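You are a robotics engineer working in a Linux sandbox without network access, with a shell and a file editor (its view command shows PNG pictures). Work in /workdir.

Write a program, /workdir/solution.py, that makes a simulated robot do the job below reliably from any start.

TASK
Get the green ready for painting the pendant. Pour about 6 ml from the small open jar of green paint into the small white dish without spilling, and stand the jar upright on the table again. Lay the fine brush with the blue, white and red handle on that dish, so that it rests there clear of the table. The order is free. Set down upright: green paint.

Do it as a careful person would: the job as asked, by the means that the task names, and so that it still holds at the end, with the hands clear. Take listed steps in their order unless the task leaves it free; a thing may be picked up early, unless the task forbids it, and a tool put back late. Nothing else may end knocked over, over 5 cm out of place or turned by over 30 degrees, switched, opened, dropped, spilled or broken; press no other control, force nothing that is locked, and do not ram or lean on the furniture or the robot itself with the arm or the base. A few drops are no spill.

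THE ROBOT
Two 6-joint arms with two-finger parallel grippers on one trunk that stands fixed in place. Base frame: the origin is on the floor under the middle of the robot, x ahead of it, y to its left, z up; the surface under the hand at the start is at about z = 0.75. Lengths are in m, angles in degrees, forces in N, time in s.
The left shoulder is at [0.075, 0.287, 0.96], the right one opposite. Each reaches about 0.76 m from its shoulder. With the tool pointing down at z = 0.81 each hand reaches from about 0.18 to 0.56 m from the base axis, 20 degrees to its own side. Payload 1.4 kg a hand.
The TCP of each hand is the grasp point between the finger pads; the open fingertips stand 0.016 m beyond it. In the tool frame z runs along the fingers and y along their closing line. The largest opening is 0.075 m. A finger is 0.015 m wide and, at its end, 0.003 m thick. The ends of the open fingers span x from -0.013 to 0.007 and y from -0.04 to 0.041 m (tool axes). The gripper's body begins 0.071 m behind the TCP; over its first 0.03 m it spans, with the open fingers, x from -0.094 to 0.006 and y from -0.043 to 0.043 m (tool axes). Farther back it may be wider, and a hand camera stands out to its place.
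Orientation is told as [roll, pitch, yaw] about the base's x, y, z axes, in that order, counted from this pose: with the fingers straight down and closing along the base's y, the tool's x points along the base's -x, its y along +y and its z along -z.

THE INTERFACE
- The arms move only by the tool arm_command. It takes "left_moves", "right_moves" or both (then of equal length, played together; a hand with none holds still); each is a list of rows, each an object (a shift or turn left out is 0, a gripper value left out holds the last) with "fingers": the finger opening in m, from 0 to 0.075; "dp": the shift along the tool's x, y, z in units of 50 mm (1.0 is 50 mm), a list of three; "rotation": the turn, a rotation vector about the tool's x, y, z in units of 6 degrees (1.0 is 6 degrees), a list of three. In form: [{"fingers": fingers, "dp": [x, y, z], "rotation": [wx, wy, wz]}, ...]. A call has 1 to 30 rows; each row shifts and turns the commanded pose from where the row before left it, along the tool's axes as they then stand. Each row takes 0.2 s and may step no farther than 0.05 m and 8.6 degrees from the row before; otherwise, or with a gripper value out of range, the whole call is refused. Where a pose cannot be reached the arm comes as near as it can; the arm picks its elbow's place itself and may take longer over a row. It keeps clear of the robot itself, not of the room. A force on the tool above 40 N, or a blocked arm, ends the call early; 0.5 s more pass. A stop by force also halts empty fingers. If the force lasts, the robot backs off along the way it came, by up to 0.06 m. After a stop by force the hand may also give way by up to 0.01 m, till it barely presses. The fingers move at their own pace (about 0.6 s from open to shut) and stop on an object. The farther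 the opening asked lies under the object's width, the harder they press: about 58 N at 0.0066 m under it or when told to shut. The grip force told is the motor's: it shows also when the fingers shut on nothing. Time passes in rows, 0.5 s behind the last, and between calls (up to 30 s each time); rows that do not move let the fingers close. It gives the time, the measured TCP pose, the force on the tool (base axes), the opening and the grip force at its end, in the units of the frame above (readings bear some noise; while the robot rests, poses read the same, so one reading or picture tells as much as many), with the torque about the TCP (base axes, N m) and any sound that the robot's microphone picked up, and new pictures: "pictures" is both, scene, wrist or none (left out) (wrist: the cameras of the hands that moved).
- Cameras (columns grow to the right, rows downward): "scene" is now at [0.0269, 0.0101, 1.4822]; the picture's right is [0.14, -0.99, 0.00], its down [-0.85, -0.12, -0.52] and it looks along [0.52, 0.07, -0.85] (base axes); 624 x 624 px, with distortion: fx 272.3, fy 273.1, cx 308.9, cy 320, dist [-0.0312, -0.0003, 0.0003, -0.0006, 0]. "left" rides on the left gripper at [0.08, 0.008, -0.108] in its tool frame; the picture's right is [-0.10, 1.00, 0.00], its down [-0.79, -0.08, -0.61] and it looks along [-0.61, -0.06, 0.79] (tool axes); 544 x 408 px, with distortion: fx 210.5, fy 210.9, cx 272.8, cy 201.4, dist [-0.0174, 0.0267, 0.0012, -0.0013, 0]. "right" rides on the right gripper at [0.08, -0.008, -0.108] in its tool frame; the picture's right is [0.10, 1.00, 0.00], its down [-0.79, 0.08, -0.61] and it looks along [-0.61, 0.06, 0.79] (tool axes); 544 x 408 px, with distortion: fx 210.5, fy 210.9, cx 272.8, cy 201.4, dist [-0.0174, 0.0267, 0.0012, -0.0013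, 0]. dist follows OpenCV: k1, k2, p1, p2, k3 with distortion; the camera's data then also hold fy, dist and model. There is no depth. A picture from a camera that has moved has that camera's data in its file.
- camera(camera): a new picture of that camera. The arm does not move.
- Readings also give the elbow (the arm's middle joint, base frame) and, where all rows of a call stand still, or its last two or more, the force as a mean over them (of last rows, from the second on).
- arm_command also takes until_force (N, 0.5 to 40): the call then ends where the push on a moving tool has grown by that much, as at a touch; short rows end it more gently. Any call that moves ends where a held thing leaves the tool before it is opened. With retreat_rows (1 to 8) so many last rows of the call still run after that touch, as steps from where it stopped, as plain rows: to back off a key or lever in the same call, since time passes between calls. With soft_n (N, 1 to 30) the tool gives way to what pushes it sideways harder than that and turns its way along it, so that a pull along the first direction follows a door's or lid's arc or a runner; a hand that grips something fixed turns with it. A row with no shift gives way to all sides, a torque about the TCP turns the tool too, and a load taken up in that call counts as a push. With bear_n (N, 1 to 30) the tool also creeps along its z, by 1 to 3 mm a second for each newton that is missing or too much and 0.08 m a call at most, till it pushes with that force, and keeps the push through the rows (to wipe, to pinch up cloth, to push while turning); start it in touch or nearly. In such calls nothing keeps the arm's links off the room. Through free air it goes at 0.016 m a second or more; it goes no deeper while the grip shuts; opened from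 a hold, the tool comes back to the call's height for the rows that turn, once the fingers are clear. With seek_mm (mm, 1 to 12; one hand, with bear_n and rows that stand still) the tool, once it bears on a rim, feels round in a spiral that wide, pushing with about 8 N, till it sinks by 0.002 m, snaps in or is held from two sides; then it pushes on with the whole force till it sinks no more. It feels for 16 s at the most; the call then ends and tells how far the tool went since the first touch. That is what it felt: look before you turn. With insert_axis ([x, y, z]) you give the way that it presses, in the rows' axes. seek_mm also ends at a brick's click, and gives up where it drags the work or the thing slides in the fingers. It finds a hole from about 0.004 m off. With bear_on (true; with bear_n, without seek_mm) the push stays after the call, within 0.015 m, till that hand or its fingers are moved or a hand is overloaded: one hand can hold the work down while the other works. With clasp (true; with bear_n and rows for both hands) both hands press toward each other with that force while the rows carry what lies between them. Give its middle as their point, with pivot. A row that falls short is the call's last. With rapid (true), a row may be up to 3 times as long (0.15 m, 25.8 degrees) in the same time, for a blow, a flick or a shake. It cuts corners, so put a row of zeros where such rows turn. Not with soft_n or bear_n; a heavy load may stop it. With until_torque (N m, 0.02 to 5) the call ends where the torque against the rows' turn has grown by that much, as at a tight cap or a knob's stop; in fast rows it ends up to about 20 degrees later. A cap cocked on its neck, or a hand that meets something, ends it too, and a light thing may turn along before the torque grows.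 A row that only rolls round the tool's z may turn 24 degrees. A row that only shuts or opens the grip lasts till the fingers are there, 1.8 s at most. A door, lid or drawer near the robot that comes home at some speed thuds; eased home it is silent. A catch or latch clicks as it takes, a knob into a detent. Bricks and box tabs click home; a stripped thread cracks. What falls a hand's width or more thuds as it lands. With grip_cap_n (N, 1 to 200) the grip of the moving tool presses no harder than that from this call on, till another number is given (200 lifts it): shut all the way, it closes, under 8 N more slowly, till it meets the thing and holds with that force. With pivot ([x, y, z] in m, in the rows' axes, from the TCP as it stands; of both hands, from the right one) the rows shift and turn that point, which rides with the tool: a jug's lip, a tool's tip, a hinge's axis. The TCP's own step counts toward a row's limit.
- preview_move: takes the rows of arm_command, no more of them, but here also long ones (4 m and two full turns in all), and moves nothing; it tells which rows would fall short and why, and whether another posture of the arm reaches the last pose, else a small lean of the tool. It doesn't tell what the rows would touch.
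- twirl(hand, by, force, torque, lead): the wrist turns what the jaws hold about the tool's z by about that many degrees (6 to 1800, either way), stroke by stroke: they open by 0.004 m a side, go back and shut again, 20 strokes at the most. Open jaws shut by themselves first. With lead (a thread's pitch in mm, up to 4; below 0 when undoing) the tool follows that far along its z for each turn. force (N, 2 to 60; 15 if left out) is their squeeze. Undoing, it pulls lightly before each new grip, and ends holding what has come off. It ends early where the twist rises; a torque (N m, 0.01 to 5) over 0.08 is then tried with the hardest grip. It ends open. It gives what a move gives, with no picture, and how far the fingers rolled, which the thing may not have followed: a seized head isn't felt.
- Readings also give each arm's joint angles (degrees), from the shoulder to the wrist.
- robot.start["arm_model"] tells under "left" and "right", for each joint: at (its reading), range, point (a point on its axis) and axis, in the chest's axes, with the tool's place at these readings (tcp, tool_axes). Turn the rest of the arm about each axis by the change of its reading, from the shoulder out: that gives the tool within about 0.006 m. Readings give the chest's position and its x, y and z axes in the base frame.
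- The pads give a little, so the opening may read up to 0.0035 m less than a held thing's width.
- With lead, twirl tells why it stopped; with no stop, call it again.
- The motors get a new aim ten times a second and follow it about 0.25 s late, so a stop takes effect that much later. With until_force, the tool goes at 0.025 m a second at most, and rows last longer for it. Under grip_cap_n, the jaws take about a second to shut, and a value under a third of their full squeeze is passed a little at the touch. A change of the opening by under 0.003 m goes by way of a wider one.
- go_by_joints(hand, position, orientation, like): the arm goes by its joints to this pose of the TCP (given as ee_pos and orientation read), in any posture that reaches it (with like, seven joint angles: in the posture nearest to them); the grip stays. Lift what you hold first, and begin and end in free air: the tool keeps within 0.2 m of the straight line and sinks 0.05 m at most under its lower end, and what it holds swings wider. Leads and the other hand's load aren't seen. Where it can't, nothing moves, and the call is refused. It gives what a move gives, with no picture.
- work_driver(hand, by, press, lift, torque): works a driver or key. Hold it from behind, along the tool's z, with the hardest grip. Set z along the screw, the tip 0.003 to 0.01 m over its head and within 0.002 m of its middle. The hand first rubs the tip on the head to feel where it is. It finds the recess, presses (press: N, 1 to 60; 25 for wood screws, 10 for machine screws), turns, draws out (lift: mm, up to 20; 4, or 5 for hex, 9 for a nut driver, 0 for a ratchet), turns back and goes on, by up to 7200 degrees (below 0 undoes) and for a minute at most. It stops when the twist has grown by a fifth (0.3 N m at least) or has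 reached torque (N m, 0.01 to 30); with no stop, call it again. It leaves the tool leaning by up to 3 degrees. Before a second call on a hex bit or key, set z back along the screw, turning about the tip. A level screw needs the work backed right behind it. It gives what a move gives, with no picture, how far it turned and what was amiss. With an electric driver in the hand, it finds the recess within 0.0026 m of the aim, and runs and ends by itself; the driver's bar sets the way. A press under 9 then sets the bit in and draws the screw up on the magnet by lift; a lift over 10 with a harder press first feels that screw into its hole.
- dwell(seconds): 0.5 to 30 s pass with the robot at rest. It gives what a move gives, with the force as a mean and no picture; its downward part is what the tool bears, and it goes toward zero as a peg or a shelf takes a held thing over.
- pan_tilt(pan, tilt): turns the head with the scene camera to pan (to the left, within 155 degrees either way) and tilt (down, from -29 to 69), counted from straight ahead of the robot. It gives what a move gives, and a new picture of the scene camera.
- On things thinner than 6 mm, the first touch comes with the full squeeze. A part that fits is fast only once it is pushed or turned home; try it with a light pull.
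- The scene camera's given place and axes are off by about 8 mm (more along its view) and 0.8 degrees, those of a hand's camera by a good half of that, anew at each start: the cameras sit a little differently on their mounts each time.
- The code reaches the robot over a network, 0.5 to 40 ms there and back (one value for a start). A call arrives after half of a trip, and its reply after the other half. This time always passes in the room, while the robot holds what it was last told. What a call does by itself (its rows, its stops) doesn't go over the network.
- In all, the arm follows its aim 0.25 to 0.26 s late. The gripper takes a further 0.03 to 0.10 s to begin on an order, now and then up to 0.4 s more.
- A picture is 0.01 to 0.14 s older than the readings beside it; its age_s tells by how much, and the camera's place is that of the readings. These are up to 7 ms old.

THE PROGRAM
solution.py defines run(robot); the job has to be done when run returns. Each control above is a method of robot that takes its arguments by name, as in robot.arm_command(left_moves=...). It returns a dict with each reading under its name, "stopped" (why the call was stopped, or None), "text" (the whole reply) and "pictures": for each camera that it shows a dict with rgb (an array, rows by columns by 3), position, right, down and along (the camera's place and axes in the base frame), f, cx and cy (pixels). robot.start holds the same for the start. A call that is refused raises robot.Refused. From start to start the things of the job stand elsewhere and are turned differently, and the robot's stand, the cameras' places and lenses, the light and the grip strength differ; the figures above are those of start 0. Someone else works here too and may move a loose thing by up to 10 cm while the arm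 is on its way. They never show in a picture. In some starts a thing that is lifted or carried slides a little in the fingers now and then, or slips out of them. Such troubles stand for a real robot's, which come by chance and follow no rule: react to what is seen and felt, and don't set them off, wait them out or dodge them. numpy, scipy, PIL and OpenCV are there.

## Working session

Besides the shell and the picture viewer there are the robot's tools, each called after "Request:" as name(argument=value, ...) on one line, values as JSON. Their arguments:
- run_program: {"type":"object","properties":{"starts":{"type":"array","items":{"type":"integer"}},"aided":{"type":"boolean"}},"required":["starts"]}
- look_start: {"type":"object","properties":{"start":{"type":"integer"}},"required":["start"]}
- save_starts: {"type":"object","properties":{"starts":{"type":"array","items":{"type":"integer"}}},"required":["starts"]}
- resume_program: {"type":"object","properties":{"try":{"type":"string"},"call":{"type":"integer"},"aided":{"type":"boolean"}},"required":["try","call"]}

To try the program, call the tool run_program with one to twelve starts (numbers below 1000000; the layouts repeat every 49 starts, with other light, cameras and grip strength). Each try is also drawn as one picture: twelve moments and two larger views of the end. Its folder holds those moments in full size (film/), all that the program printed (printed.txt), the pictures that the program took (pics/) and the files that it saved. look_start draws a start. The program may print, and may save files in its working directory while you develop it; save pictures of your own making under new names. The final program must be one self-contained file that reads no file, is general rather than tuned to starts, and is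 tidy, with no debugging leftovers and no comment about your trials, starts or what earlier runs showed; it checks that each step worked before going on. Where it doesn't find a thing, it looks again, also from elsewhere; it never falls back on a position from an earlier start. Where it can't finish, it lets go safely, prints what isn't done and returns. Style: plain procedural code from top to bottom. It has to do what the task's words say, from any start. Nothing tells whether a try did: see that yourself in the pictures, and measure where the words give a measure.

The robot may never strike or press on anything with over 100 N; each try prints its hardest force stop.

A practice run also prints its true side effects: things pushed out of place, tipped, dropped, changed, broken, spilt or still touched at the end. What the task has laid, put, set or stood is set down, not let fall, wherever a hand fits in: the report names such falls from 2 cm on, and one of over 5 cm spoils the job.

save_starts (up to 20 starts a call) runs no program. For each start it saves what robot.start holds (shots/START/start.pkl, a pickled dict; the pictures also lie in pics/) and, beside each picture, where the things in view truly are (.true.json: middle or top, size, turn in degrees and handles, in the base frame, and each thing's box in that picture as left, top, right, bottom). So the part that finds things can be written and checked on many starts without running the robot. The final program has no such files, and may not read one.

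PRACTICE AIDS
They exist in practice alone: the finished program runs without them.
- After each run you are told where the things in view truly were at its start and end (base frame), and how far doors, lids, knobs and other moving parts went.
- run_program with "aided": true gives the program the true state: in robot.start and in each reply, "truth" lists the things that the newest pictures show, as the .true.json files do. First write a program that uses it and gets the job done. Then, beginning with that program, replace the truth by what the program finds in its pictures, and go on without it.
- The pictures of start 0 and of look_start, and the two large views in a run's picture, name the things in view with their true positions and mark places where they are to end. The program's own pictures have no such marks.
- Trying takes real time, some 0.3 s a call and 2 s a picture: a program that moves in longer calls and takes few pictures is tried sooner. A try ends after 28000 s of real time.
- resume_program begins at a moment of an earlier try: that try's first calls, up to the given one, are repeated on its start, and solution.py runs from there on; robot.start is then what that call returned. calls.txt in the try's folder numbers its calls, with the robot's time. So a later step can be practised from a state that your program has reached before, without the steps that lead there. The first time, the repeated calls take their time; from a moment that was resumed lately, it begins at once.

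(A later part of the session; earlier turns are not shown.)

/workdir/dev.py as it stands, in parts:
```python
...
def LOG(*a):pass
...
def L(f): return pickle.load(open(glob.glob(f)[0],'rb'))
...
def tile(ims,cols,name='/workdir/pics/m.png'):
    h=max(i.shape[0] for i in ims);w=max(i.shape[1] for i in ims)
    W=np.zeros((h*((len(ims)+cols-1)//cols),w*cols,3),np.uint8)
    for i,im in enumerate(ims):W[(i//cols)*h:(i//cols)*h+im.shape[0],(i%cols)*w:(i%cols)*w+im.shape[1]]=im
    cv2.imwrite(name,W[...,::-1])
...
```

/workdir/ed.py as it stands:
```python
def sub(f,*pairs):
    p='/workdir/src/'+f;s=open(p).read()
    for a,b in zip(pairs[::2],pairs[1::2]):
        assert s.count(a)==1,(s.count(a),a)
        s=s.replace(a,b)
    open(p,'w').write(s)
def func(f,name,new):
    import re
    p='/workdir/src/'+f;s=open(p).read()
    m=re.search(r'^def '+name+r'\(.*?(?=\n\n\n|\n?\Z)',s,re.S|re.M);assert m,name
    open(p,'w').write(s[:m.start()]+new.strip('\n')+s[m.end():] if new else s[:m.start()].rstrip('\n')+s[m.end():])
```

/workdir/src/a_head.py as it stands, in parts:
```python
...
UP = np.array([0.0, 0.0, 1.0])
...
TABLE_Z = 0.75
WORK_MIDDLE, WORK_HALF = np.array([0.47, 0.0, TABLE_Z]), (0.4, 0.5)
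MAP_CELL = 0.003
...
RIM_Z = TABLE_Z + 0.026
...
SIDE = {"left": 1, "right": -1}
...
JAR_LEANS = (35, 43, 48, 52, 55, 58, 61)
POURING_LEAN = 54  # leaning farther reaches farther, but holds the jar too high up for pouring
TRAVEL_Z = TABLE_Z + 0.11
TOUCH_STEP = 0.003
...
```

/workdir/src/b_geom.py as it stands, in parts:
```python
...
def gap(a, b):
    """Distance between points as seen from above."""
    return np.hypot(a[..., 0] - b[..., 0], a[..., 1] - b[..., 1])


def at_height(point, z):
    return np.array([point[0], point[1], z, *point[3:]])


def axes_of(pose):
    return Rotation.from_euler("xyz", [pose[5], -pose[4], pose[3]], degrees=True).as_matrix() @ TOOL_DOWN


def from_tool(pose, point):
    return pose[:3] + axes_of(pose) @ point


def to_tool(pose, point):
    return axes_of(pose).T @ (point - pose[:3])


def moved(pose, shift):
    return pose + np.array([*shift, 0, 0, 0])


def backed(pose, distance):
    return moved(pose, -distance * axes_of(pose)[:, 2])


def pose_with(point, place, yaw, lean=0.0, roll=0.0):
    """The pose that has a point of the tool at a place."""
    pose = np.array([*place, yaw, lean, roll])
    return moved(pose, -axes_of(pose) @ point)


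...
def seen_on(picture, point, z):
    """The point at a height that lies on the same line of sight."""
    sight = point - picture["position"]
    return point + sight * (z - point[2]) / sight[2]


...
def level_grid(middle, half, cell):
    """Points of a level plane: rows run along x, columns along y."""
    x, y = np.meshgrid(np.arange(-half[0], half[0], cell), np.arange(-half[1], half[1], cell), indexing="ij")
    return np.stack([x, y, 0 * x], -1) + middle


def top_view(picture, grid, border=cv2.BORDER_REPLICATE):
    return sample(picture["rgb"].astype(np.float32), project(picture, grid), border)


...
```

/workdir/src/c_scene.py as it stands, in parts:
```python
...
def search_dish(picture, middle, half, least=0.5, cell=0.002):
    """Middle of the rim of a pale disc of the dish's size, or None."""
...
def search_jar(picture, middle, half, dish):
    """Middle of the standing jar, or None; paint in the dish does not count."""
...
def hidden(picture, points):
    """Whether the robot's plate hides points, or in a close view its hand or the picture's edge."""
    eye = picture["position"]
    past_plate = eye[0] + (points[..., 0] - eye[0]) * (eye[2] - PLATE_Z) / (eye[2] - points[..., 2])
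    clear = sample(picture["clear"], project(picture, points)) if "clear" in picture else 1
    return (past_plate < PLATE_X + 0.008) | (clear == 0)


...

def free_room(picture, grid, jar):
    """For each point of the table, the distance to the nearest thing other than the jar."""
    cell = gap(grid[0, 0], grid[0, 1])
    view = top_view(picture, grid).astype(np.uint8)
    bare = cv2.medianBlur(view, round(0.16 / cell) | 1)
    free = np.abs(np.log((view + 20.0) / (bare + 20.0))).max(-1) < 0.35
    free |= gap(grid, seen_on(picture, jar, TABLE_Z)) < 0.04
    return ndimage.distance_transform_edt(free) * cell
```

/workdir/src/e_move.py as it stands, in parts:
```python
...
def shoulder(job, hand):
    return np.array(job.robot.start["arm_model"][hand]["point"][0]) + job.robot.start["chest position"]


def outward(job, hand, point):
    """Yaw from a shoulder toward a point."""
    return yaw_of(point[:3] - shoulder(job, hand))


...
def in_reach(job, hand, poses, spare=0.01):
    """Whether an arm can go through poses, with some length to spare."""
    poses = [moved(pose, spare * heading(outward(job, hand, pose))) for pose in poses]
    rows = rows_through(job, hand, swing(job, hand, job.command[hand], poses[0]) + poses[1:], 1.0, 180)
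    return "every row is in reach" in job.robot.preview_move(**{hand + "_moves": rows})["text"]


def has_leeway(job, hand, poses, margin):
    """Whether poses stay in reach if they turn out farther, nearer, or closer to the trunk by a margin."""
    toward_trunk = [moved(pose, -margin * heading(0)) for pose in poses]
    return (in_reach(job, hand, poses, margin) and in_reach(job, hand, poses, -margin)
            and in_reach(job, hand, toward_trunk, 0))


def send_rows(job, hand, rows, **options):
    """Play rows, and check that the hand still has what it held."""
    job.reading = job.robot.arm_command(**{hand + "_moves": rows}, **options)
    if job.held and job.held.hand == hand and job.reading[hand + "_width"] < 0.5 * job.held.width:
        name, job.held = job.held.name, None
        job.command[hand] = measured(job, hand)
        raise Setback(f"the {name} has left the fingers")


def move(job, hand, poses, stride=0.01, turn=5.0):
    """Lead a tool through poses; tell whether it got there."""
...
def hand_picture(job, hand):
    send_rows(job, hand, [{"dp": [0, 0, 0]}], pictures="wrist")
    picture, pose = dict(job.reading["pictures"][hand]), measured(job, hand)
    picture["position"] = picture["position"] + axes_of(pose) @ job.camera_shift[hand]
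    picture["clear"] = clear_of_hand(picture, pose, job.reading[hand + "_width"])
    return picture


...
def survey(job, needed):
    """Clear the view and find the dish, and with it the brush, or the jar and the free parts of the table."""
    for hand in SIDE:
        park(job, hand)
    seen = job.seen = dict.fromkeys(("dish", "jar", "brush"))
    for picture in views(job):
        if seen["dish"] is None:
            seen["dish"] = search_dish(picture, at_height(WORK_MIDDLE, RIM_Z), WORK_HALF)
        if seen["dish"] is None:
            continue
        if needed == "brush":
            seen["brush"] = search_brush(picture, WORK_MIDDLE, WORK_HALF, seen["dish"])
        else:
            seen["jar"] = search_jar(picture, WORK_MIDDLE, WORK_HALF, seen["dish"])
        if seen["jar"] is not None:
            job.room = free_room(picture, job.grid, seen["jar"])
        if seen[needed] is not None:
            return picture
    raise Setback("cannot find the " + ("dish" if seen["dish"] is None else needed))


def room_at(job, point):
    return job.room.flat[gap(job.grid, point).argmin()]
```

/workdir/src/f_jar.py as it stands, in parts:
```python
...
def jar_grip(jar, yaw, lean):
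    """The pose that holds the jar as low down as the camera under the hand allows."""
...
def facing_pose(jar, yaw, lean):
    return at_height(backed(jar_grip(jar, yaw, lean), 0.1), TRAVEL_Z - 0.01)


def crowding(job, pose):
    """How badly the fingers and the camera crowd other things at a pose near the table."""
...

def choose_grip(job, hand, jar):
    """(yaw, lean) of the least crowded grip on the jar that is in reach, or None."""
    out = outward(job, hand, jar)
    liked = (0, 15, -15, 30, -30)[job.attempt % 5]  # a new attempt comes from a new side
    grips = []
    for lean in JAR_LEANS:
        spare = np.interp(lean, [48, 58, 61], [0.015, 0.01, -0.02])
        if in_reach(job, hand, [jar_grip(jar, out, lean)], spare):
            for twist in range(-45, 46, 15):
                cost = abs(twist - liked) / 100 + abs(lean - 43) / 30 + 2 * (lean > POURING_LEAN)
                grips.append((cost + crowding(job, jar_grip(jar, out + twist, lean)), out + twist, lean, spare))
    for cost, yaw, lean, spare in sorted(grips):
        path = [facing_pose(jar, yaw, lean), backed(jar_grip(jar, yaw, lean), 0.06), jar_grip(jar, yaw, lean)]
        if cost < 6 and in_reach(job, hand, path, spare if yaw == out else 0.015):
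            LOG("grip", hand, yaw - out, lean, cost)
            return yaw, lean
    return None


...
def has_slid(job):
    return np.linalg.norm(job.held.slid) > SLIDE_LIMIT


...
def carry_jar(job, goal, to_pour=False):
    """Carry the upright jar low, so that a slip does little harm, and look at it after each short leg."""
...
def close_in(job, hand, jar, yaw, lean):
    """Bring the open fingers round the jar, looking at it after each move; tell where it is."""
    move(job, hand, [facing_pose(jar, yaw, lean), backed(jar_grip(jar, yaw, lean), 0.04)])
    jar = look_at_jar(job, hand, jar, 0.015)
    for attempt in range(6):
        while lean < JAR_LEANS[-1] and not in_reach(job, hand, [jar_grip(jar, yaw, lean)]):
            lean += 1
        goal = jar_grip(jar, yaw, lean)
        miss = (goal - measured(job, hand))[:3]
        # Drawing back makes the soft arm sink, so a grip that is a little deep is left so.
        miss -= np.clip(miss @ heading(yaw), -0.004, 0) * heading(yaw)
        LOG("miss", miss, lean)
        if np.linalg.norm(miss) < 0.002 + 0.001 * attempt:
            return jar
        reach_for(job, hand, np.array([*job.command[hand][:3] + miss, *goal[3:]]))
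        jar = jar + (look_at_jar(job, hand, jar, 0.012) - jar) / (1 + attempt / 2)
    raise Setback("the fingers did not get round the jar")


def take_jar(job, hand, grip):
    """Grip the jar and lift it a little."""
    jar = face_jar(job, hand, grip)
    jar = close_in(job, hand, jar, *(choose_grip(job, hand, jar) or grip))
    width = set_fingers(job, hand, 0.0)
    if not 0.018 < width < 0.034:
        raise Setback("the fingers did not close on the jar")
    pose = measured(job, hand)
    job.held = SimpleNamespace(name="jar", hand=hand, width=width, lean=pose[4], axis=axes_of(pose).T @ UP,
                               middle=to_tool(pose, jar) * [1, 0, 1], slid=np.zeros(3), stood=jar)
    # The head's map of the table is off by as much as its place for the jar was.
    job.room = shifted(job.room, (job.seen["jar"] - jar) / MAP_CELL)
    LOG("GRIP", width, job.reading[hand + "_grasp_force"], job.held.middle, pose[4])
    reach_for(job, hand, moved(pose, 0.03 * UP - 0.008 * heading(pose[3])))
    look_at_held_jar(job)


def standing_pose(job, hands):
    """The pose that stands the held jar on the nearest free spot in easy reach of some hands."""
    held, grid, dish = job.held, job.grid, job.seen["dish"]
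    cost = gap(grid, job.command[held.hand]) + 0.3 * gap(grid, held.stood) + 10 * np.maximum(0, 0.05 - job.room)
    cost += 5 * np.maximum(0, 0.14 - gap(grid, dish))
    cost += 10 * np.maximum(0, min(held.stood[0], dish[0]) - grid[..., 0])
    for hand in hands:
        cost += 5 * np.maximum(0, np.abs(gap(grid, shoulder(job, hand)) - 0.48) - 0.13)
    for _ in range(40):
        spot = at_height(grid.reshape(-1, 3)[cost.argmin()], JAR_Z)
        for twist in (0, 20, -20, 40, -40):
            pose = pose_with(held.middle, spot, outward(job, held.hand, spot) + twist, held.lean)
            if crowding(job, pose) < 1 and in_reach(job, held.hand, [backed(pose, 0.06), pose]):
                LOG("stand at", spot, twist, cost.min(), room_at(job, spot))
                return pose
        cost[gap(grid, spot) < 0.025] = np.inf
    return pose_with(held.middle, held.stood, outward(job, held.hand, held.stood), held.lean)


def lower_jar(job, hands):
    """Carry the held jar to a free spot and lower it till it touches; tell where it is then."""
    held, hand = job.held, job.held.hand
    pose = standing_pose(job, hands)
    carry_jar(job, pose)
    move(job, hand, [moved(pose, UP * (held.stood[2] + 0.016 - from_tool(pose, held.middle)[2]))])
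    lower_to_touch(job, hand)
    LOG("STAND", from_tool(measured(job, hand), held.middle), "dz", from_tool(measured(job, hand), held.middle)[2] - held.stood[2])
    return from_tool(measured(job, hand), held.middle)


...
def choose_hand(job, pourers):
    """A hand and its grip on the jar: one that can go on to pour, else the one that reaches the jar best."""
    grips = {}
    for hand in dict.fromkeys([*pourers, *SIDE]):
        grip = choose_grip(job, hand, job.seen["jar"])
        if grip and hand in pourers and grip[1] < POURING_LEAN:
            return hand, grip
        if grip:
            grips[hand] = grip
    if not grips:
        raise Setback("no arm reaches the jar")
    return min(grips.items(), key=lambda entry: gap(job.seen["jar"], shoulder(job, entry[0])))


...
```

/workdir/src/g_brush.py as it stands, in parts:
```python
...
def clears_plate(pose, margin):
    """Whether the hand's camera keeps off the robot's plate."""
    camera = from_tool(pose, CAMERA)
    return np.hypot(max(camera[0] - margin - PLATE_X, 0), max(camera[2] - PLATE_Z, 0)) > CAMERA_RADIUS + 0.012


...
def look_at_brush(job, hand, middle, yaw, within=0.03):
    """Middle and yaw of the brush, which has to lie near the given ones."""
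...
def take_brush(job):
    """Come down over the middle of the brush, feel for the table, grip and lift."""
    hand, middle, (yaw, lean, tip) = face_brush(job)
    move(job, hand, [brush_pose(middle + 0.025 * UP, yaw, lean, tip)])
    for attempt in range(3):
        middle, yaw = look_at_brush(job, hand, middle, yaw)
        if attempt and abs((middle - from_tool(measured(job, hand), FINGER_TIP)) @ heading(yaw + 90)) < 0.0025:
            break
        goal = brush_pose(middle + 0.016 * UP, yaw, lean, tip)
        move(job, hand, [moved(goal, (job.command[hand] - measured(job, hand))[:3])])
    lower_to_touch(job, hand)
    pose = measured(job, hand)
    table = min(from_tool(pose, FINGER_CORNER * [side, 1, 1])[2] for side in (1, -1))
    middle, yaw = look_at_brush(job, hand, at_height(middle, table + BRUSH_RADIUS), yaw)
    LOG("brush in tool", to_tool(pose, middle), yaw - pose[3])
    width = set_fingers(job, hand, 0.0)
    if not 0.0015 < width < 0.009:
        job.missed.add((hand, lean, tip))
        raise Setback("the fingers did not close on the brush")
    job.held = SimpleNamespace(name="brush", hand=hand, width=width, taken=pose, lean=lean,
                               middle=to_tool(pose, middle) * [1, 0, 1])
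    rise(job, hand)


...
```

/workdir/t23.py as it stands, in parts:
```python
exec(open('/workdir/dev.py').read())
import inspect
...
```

```bash
cd /workdir && cat > e1.py <<'E'
from ed import *
sub('a_head.py','(0.4, 0.5)','(0.4, 0.6)','''TRAVEL_Z =''','''FAR = 0.5  # beyond this from its shoulder the arm's length limits a grip, within it the robot's body
TRAVEL_Z =''')
func('c_scene.py','free_room','''def free_room(picture, grid, jar):
    """For each point of the table, the distance to its edge or to the nearest thing other than the jar."""
    view = top_view(picture, grid).astype(np.uint8)
    bare = np.log(cv2.medianBlur(view, round(0.16 / MAP_CELL) | 1) + 20.0)
    free = np.abs(np.log(view + 20.0) - bare).max(-1) < 0.35
    free &= cv2.morphologyEx(bare, cv2.MORPH_GRADIENT, np.ones((5, 5))).max(-1) < 0.25
    free |= gap(grid, seen_on(picture, jar, TABLE_Z)) < 0.04
    parts = ndimage.label(free & ~hidden(picture, grid))[0]
    return ndimage.distance_transform_edt(parts == parts.flat[gap(grid, jar).argmin()]) * MAP_CELL
''')
s=open('/workdir/src/g_brush.py').read()
import re
cp=re.search(r'^def clears_plate\(.*?\n\n\n',s,re.S|re.M)[0]
sub('g_brush.py',cp,'')
sub('e_move.py','def send_rows(',cp+'def send_rows(')
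func('f_jar.py','choose_grip','''def can_grip(job, hand, jar, twist, lean):
    """Whether a hand can come from before the jar to a grip on it, with some room to spare."""
    yaw = outward(job, hand, jar) + twist
    path = [facing_pose(jar, yaw, lean), backed(jar_grip(jar, yaw, lean), 0.06), jar_grip(jar, yaw, lean)]
    if gap(jar, shoulder(job, hand)) > FAR:
        return in_reach(job, hand, path, 0.015 if twist else np.interp(lean, [48, 58, 61], [0.015, 0.01, -0.02]))
    return all(clears_plate(pose, 0.015) for pose in path) and has_leeway(job, hand, path, 0.02)


def choose_grip(job, hand, jar, liked):
    """(yaw, lean) of the least crowded grip on the jar that is in reach, near a liked twist; or None."""
    out = outward(job, hand, jar)
    leans, twists = JAR_LEANS[:3], range(-75, 76, 15)
    if gap(jar, shoulder(job, hand)) > FAR:
        leans, twists = [lean for lean in JAR_LEANS if can_grip(job, hand, jar, 0, lean)], range(-45, 46, 15)
    grips = []
    for twist, lean in product(twists, leans):
        cost = abs(twist - liked) / 100 + abs(lean - 43) / 30 + 2 * (lean > POURING_LEAN)
        grips.append((cost + crowding(job, jar_grip(jar, out + twist, lean)), twist, lean))
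    for cost, twist, lean in sorted(grips):
        if cost < 6 and can_grip(job, hand, jar, twist, lean):
            LOG("grip", hand, twist, lean, cost)
            return out + twist, lean
    return None
''')
sub('f_jar.py','''    jar = close_in(job, hand, jar, *(choose_grip(job, hand, jar) or grip))
''','''    grip = choose_grip(job, hand, jar, grip[0] - outward(job, hand, job.seen["jar"])) or grip
    jar = close_in(job, hand, jar, *grip)
''','''    grips = {}
    for hand in dict.fromkeys([*pourers, *SIDE]):
        grip = choose_grip(job, hand, job.seen["jar"])
''','''    liked = (0, 15, -15, 30, -30)[job.attempt % 5]  # a new attempt comes from a new side
    grips = {}
    for hand in dict.fromkeys([*pourers, *SIDE]):
        grip = choose_grip(job, hand, job.seen["jar"], liked)
''','''    for attempt in range(6):
        while lean < JAR_LEANS[-1] and not in_reach(job, hand, [jar_grip(jar, yaw, lean)]):
''','''    most_lean = JAR_LEANS[-1] if gap(jar, shoulder(job, hand)) > FAR else lean
    for attempt in range(6):
        while lean < most_lean and not in_reach(job, hand, [jar_grip(jar, yaw, lean)]):
''')
func('f_jar.py','standing_pose','''def spot_costs(job, hands):
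    """For each point of the table, how bad a place it is for the held jar.

    A good one is near, free and in easy reach of some hands; for a jar that has slid, nearness counts most.
    """
    held, grid = job.held, job.grid
    cost = gap(grid, from_tool(job.command[held.hand], held.middle))
    cost += 5 * np.maximum(0, 0.14 - gap(grid, job.seen["dish"]))
    if has_slid(job):
        return cost + 10 * np.maximum(0, 0.04 - job.room)
    for hand in hands:
        cost += 5 * np.maximum(0, np.abs(gap(grid, shoulder(job, hand)) - 0.48) - 0.13)
    return cost + 10 * np.maximum(0, 0.05 - job.room) + 0.3 * gap(grid, held.stood)


def standing_pose(job, hands):
    """The pose that stands the held jar on a good spot, or else where it stood."""
    held, now = job.held, job.command[job.held.hand]
    put_back = pose_with(held.middle, held.stood, *held.taken[3:])
    if has_slid(job) and gap(now, put_back) < 0.03:
        return put_back
    cost = spot_costs(job, hands)
    for _ in range(40):
        spot = at_height(job.grid.reshape(-1, 3)[cost.argmin()], held.stood[2])
        for twist in (0, 20, -20, 40, -40):
            pose = pose_with(held.middle, spot, outward(job, held.hand, spot) + twist, held.lean)
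            if crowding(job, pose) < 1 and in_reach(job, held.hand, [backed(pose, 0.06), pose]):
                LOG("stand at", spot, twist, cost.min(), room_at(job, spot))
                return pose
        cost[gap(job.grid, spot) < 0.025] = np.inf
    return put_back
''')
sub('f_jar.py','''    carry_jar(job, pose)
    move(job, hand, [moved(pose, UP * (held.stood[2] + 0.016 - from_tool(pose, held.middle)[2]))])
''','''    if gap(pose, job.command[hand]) > 0.03:
        carry_jar(job, pose)
    move(job, hand, [at_height(pose, min(pose[2] + 0.016, job.command[hand][2]))])
''','''    job.held = SimpleNamespace(name="jar", hand=hand, width=width, lean=pose[4], axis=axes_of(pose).T @ UP,
                               middle=to_tool(pose, jar) * [1, 0, 1], slid=np.zeros(3), stood=jar)
''','''    job.held = SimpleNamespace(name="jar", hand=hand, width=width, taken=pose, lean=pose[4], stood=jar,
                               middle=to_tool(pose, jar) * [1, 0, 1], axis=axes_of(pose).T @ UP, slid=np.zeros(3))
''')
sub('g_brush.py','''    for attempt in range(3):
        middle, yaw = look_at_brush(job, hand, middle, yaw)
''','''    sightings = [middle]
    for attempt in range(3):
        middle, yaw = look_at_brush(job, hand, middle, yaw)
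        sightings.append(middle)
''','''    LOG("brush in tool"''','''    middle = at_height(np.median([*sightings, middle], axis=0), middle[2])
    LOG("brush in tool"''')
E
python e1.py
cat > t24.py <<'E'
exec(open('/workdir/dev.py').read())
ims=[];grid=level_grid(WORK_MIDDLE,WORK_HALF,MAP_CELL)
for d in sys.argv[1:]:
    r=L(f'/workdir/runs/{d}/c005_scene.pkl');P=r['pictures']['scene']
    dish=search_dish(P,at_height(WORK_MIDDLE,RIM_Z),WORK_HALF);jar=search_jar(P,WORK_MIDDLE,WORK_HALF,dish)
    room=free_room(P,grid,jar);v=top_view(P,grid)
    v[room==0]*=[1.3,.5,.5];v[room>0.05]*=[.8,1.3,.8]
    im=np.clip(v,0,255).astype(np.uint8)[::-1,::-1].copy();cv2.putText(im,d,(2,12),0,0.45,(255,255,0));ims.append(im)
tile(ims,3)
E
python t24.py 041_start42 041_start48 036_start76 039_start104 039_start98 039_start150
```

```text
(no output)
```

View /workdir/pics/m.png

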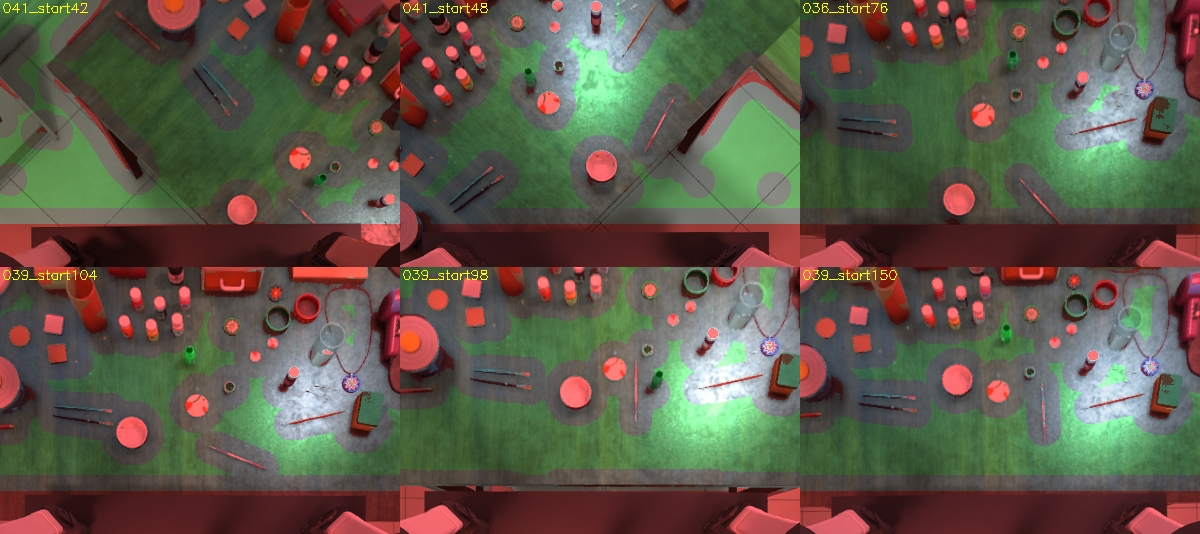

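```bash
cd /workdir && wc -l src/* && cat build.py && cat ed.py
```

```text
   72 src/a_head.py
   99 src/b_geom.py
  108 src/c_scene.py
  128 src/d_fit.py
  221 src/e_move.py
  373 src/f_jar.py
  150 src/g_brush.py
   45 src/h_run.py
 1196 total
"""build.py [dev|final] [extra.py]: concatenates src/ into solution.py"""
import sys,glob,re
s=''.join(open(f).read() for f in sorted(glob.glob('/workdir/src/[a-y]_*.py')))
if sys.argv[1]=='dev':
    for f in sys.argv[2:]: s+='\n'+open(f).read()
    s+=open('/workdir/harness.py').read()
else:
    s=''.join(l for l in s.splitlines(True) if not re.match(r'\s*(LOG\(|DEBUG\[)',l))
    assert 'LOG' not in s and 'DEBUG' not in s and 'TRUTH' not in s
compile(s,'solution.py','exec')
open('/workdir/solution.py','w').write(s);print(len(s.splitlines()),'lines')
def sub(f,*pairs):
    p='/workdir/src/'+f;s=open(p).read()
    for a,b in zip(pairs[::2],pairs[1::2]):
        assert s.count(a)==1,(s.count(a),a)
        s=s.replace(a,b)
    open(p,'w').write(s)
def func(f,name,new):
    import re
    p='/workdir/src/'+f;s=open(p).read()
    m=re.search(r'^def '+name+r'\(.*?(?=\n\n\n|\n?\Z)',s,re.S|re.M);assert m,name
    open(p,'w').write(s[:m.start()]+new.strip('\n')+s[m.end():] if new else s[:m.start()].rstrip('\n')+s[m.end():])
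```

```bash
cd /workdir && cat src/a_head.py src/b_geom.py src/c_scene.py
```

```text
"""Pour about 6 ml of green paint into the dish, stand the jar up again, lay the fine brush on the dish.

The head camera finds the things roughly; the hands' cameras then guide every grip and release.
Lengths are in m, angles in degrees. A pose is [x, y, z, yaw, lean, roll]: the fingers lean from
straight down toward the yaw, and the roll tips them sideways.
"""
from itertools import product
from types import SimpleNamespace

import cv2
import numpy as np
from scipy import ndimage
from scipy.optimize import minimize
from scipy.spatial.transform import Rotation

UP = np.array([0.0, 0.0, 1.0])
TRIES = 7

# The things of the job.
TABLE_Z = 0.75
WORK_MIDDLE, WORK_HALF = np.array([0.47, 0.0, TABLE_Z]), (0.4, 0.6)
MAP_CELL = 0.003
DISH_RADIUS = 0.0435
RIM_Z = TABLE_Z + 0.026
JAR_HEIGHT = 0.037
JAR_Z = TABLE_Z + JAR_HEIGHT / 2
JAR_LIP = np.array([0.012, 0.0, JAR_HEIGHT / 2])
JAR_PROFILE = ((0.0025, 0.0143), (0.004, 0.015), (0.0245, 0.015), (0.0275, 0.0124), (0.037, 0.0122))  # z, radius
BRUSH_RADIUS = 0.0025
BRUSH_BANDS = np.array([(-0.092, -0.040), (-0.032, 0.025), (0.034, 0.066)])  # red, white, blue; from the middle
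RESTING_GAP = 0.033  # farthest from the dish's middle that the brush's middle rests safely

# The paint is thick: how much leaves the jar depends on how far it is tilted, not on for how long.
POUR_TILTS = (111.0, 118.0)  # for 6 ml, and for topping up
PLANNED_TILT = 114.0  # that a way of pouring has to reach
POOL_AREA = 1350.0  # mm2 that 6 ml cover in the dish
WATCH_TILT = 50.0  # the camera sees the dish past the jar
BRIM_TILT = 66.0  # the paint is about to run
SLIDE_LIMIT = 0.005

# Ways of pouring, the best first: the roll of the left wrist, the tilt at which it begins to roll,
# and how far short of a distant dish the jar stays at first.
WAYS = ((-100, 0, 0), (100, 0, 0), (-110, 0, 0.025), (110, 0, 0.025), (-113, 0, 0.055), (113, 0, 0.055),
        (-85, 0, 0), (70, 35, 0), (45, 35, 0), (25, 35, 0))

# The hands; points are in tool axes.
SIDE = {"left": 1, "right": -1}
TOOL_DOWN = np.diag([-1.0, 1.0, -1.0])
FINGER_TIP = np.array([0.0, 0.0, 0.016])
FINGER_CORNER = np.array([0.0065, 0.0, 0.016])
BODY_CORNER = np.array([-0.094, 0.0, -0.071])
CAMERA = np.array([0.08, 0.0, -0.108])
CAMERA_RADIUS = 0.022
WRIST = np.array([-0.044, 0.0, -0.166])
FINGER_ROOT = ((-0.07, 0.0, -0.071), (0.0065, 0.0, -0.071), (0.0065, 0.033, -0.071))
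FINGER_OUTLINE = ((-0.032, 0.0007, -0.02), (-0.0075, 0.0007, 0.016), (0.0065, 0.0007, 0.016),
                  (0.0065, 0.0028, 0.016), (0.0065, 0.0075, -0.011), (0.0065, 0.0196, -0.04))  # y from the pad
JAR_LEANS = (35, 43, 48, 52, 55, 58, 61)
POURING_LEAN = 54  # leaning farther reaches farther, but holds the jar too high up for pouring
FAR = 0.5  # beyond this from its shoulder the arm's length limits a grip, within it the robot's body
TRAVEL_Z = TABLE_Z + 0.11
TOUCH_STEP = 0.003

# The arms stand on a plate that overhangs the table; this is its upper front edge.
PLATE_X, PLATE_Z = 0.166, 0.852

# Grips on the brush, the best first: how far the hand leans along the brush, and how far it tips about it.
BRUSH_GRIPS = ((0, 0), (12, 0), (6, 0), (24, 0), (-12, 0), (-20, 0),
               *product((0, -12), (8, -8)), *product((0, -12, 24), (15, -15)))
BRUSH_MARGINS = (0.025, 0.012, 0.0)  # reach to spare round a place seen from the head
CLOSE_MARGINS = (0.007, 0.0)  # and round a place seen from the hand
BRUSH_OPENING = 0.022


# ---------------------------------------------------------------- geometry

def unit(vector):
    return np.asarray(vector, float) / np.linalg.norm(vector)


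def heading(yaw):
    return np.array([np.cos(np.radians(yaw)), np.sin(np.radians(yaw)), 0.0])


def yaw_of(vector):
    return float(np.degrees(np.arctan2(vector[1], vector[0])))


def wrap(angle):
    return (angle + 180.0) % 360.0 - 180.0


def gap(a, b):
    """Distance between points as seen from above."""
    return np.hypot(a[..., 0] - b[..., 0], a[..., 1] - b[..., 1])


def at_height(point, z):
    return np.array([point[0], point[1], z, *point[3:]])


def axes_of(pose):
    return Rotation.from_euler("xyz", [pose[5], -pose[4], pose[3]], degrees=True).as_matrix() @ TOOL_DOWN


def from_tool(pose, point):
    return pose[:3] + axes_of(pose) @ point


def to_tool(pose, point):
    return axes_of(pose).T @ (point - pose[:3])


def moved(pose, shift):
    return pose + np.array([*shift, 0, 0, 0])


def backed(pose, distance):
    return moved(pose, -distance * axes_of(pose)[:, 2])


def pose_with(point, place, yaw, lean=0.0, roll=0.0):
    """The pose that has a point of the tool at a place."""
    pose = np.array([*place, yaw, lean, roll])
    return moved(pose, -axes_of(pose) @ point)


def project(picture, points):
    """Pixels (column, row) of points."""
    axes = np.array([picture["right"], picture["down"], picture["along"]])
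    local = (np.asarray(points, float) - picture["position"]) @ axes.T
    depth = np.maximum(local[..., 2], 1e-3)
    x, y = np.clip(local[..., 0] / depth, -2, 2), np.clip(local[..., 1] / depth, -2, 2)
    k1, k2, p1, p2, k3 = picture.get("dist", np.zeros(5))
    r2 = x * x + y * y
    radial = 1 + r2 * (k1 + r2 * (k2 + r2 * k3))
    u = x * radial + 2 * p1 * x * y + p2 * (r2 + 2 * x * x)
    v = y * radial + 2 * p2 * x * y + p1 * (r2 + 2 * y * y)
    return np.stack([picture["f"] * u + picture["cx"], picture.get("fy", picture["f"]) * v + picture["cy"]], -1)


def seen_on(picture, point, z):
    """The point at a height that lies on the same line of sight."""
    sight = point - picture["position"]
    return point + sight * (z - point[2]) / sight[2]


def sample(image, pixels, border=cv2.BORDER_REPLICATE):
    """Image values at a two-dimensional array of pixels."""
    return cv2.remap(image, pixels.astype(np.float32), None, cv2.INTER_LINEAR, borderMode=border)


def level_grid(middle, half, cell):
    """Points of a level plane: rows run along x, columns along y."""
    x, y = np.meshgrid(np.arange(-half[0], half[0], cell), np.arange(-half[1], half[1], cell), indexing="ij")
    return np.stack([x, y, 0 * x], -1) + middle


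def top_view(picture, grid, border=cv2.BORDER_REPLICATE):
    return sample(picture["rgb"].astype(np.float32), project(picture, grid), border)


def blank(image, pixels):
    """Set the image to zero within the hull of some pixels."""
    cv2.fillConvexPoly(image, cv2.convexHull(np.int32(np.round(pixels))), 0)


def shifted(image, offset):
    """The image read at an offset of (rows, columns)."""
    matrix = np.float32([[1, 0, -offset[1]], [0, 1, -offset[0]]])
    return cv2.warpAffine(image, matrix, image.shape[1::-1], borderMode=cv2.BORDER_REPLICATE)


# ---------------------------------------------------------------- finding things

def greenness(rgb):
    rgb = rgb.astype(np.float32)
    return (rgb[..., 1] - np.maximum(rgb[..., 0], rgb[..., 2])) / (rgb[..., 1] + 20)


def search_dish(picture, middle, half, least=0.5, cell=0.002):
    """Middle of the rim of a pale disc of the dish's size, or None."""
    grid = level_grid(middle, half, cell)
    pale = np.log(cv2.GaussianBlur(top_view(picture, grid).min(-1), (0, 0), 0.7) + 15)
    steps = []
    for yaw in range(0, 360, 15):
        way = heading(yaw) / cell
        steps.append(shifted(pale, way * (DISH_RADIUS - 0.004)) - shifted(pale, way * (DISH_RADIUS + 0.005)))
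    score = np.sort(np.minimum(steps, 0.8), axis=0)[3:18].mean(0)
    best = np.unravel_index(score.argmax(), score.shape)
    DEBUG["dish"] = score, grid
    LOG("search_dish", score[best], grid[best])
    return grid[best] if score[best] > least else None


def jar_likeness(picture, green, place):
    """How much the picture looks like the standing jar at a place: all green, with little green around it."""
    outline = jar_outline(picture, place, UP)
    size = np.ptp(outline, axis=0).mean()
    window = np.mgrid[-25:26, -25:26].T * size / 25 + outline.mean(0)
    inside = np.zeros(window.shape[:2], np.uint8)
    cv2.fillPoly(inside, [np.round((outline - window[0, 0]) * 25 / size).astype(np.int32)], 1)
    away = cv2.distanceTransform(1 - inside, cv2.DIST_L2, 3)
    inside, around = inside > 0, (away > 2) & (away < 11)
    green, pale = sample(green, window), sample(picture["rgb"], window).min(-1)
    whiteness = np.log((np.percentile(pale[inside], 70) + 15) / (np.median(pale[around]) + 15))
    return np.clip(green[inside] / 0.3, 0, 1).mean() - 0.8 * np.mean(green[around] > 0.15) - max(whiteness, -0.2) / 2


def search_jar(picture, middle, half, dish):
    """Middle of the standing jar, or None; paint in the dish does not count."""
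    green = greenness(picture["rgb"])
    grid = level_grid(at_height(middle, JAR_Z), half, 0.003)
    blobs = cv2.GaussianBlur(np.maximum(greenness(top_view(picture, grid)), 0), (0, 0), 3)
    peaks = (blobs > 0.1) & (blobs == ndimage.maximum_filter(blobs, 5)) & (gap(grid, dish) > DISH_RADIUS)
    places = grid[ndimage.binary_dilation(peaks, iterations=2)]
    scores = [jar_likeness(picture, green, place) for place in places]
    DEBUG["jar"] = list(zip(scores, places))
    LOG("search_jar", *max(DEBUG["jar"], key=lambda e: e[0], default=()))
    return places[np.argmax(scores)] if max(scores, default=0) > 0.6 else None


def hidden(picture, points):
    """Whether the robot's plate hides points, or in a close view its hand or the picture's edge."""
    eye = picture["position"]
    past_plate = eye[0] + (points[..., 0] - eye[0]) * (eye[2] - PLATE_Z) / (eye[2] - points[..., 2])
    clear = sample(picture["clear"], project(picture, points)) if "clear" in picture else 1
    return (past_plate < PLATE_X + 0.008) | (clear == 0)


def band_mean(image, band, cell):
    """At each pixel, the mean over a stretch of its row."""
    mean = cv2.blur(image, (round(abs(band[1] - band[0]) / cell) | 1, 1))
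    return np.roll(mean, -round(np.mean(band) / cell), 1)


def search_brush(picture, middle, half, dish, cell=0.002, yaws=range(0, 180, 3)):
    """(middle, yaw) of a thin line that is red, then white, then blue; or None.

    Hidden stretches count half, and so does the white band where it lies over the white dish.
    """
    grid = level_grid(middle, half, cell)
    r, g, b = view = np.moveaxis(np.log(top_view(picture, grid, cv2.BORDER_CONSTANT) + 20), -1, 0)
    layers = [(r - g) / 0.35, (2 * view.min(0) - view.max(0)) / 0.3, (b - r) / 0.35, hidden(picture, grid),
              gap(grid, seen_on(picture, dish, middle[2])) < DISH_RADIUS + 0.005]
    best = (0.0, None, None)
    size, aside = int(np.hypot(*grid.shape[:2])), round(0.008 / cell)
    for yaw in yaws:
        cos, sin = heading(yaw)[:2]
        matrix = np.array([[sin, cos, 0], [cos, -sin, 0]])
        matrix[:, 2] = np.array(half[::-1]) / cell - matrix[:, :2].sum(1) * size / 2
        *colours, unseen, on_dish = [cv2.warpAffine(np.float32(layer), matrix, (size, size),
                                                    flags=cv2.INTER_LINEAR | cv2.WARP_INVERSE_MAP) for layer in layers]
        ridges = [colour - np.maximum(np.roll(colour, aside, 0), np.roll(colour, -aside, 0)) for colour in colours]
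        ridges[1] += 0.5 * on_dish
        ridges = [np.where(unseen > 0.5, 0.5, np.clip(ridge, -0.3, 1)) for ridge in ridges]
        for bands in (BRUSH_BANDS, -BRUSH_BANDS):
            score = np.clip(3 - 5 * band_mean(unseen, (bands[0, 0], bands[2, 1]), cell), 0, 1)
            for ridge, band in zip(ridges, bands):
                score *= np.maximum(band_mean(ridge, band, cell), 0.03)
            DEBUG["f"](score, yaw, size, cell, middle) if "f" in DEBUG and callable(DEBUG["f"]) else None
            row, column = np.unravel_index(score.argmax(), score.shape)
            if score[row, column] > best[0]:
                offset = (column - size / 2) * heading(yaw) + (row - size / 2) * heading(yaw + 90)
                best = (score[row, column], middle + offset * cell, yaw)
    DEBUG["brush"] = best
    LOG("search_brush", *best)
    return best[1:] if best[0] > 0.1 else None


def free_room(picture, grid, jar):
    """For each point of the table, the distance to its edge or to the nearest thing other than the jar."""
    view = top_view(picture, grid).astype(np.uint8)
    bare = np.log(cv2.medianBlur(view, round(0.16 / MAP_CELL) | 1) + 20.0)
    free = np.abs(np.log(view + 20.0) - bare).max(-1) < 0.35
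    free &= cv2.morphologyEx(bare, cv2.MORPH_GRADIENT, np.ones((5, 5))).max(-1) < 0.25
    free |= gap(grid, seen_on(picture, jar, TABLE_Z)) < 0.04
    parts = ndimage.label(free & ~hidden(picture, grid))[0]
    return ndimage.distance_transform_edt(parts == parts.flat[gap(grid, jar).argmin()]) * MAP_CELL
```

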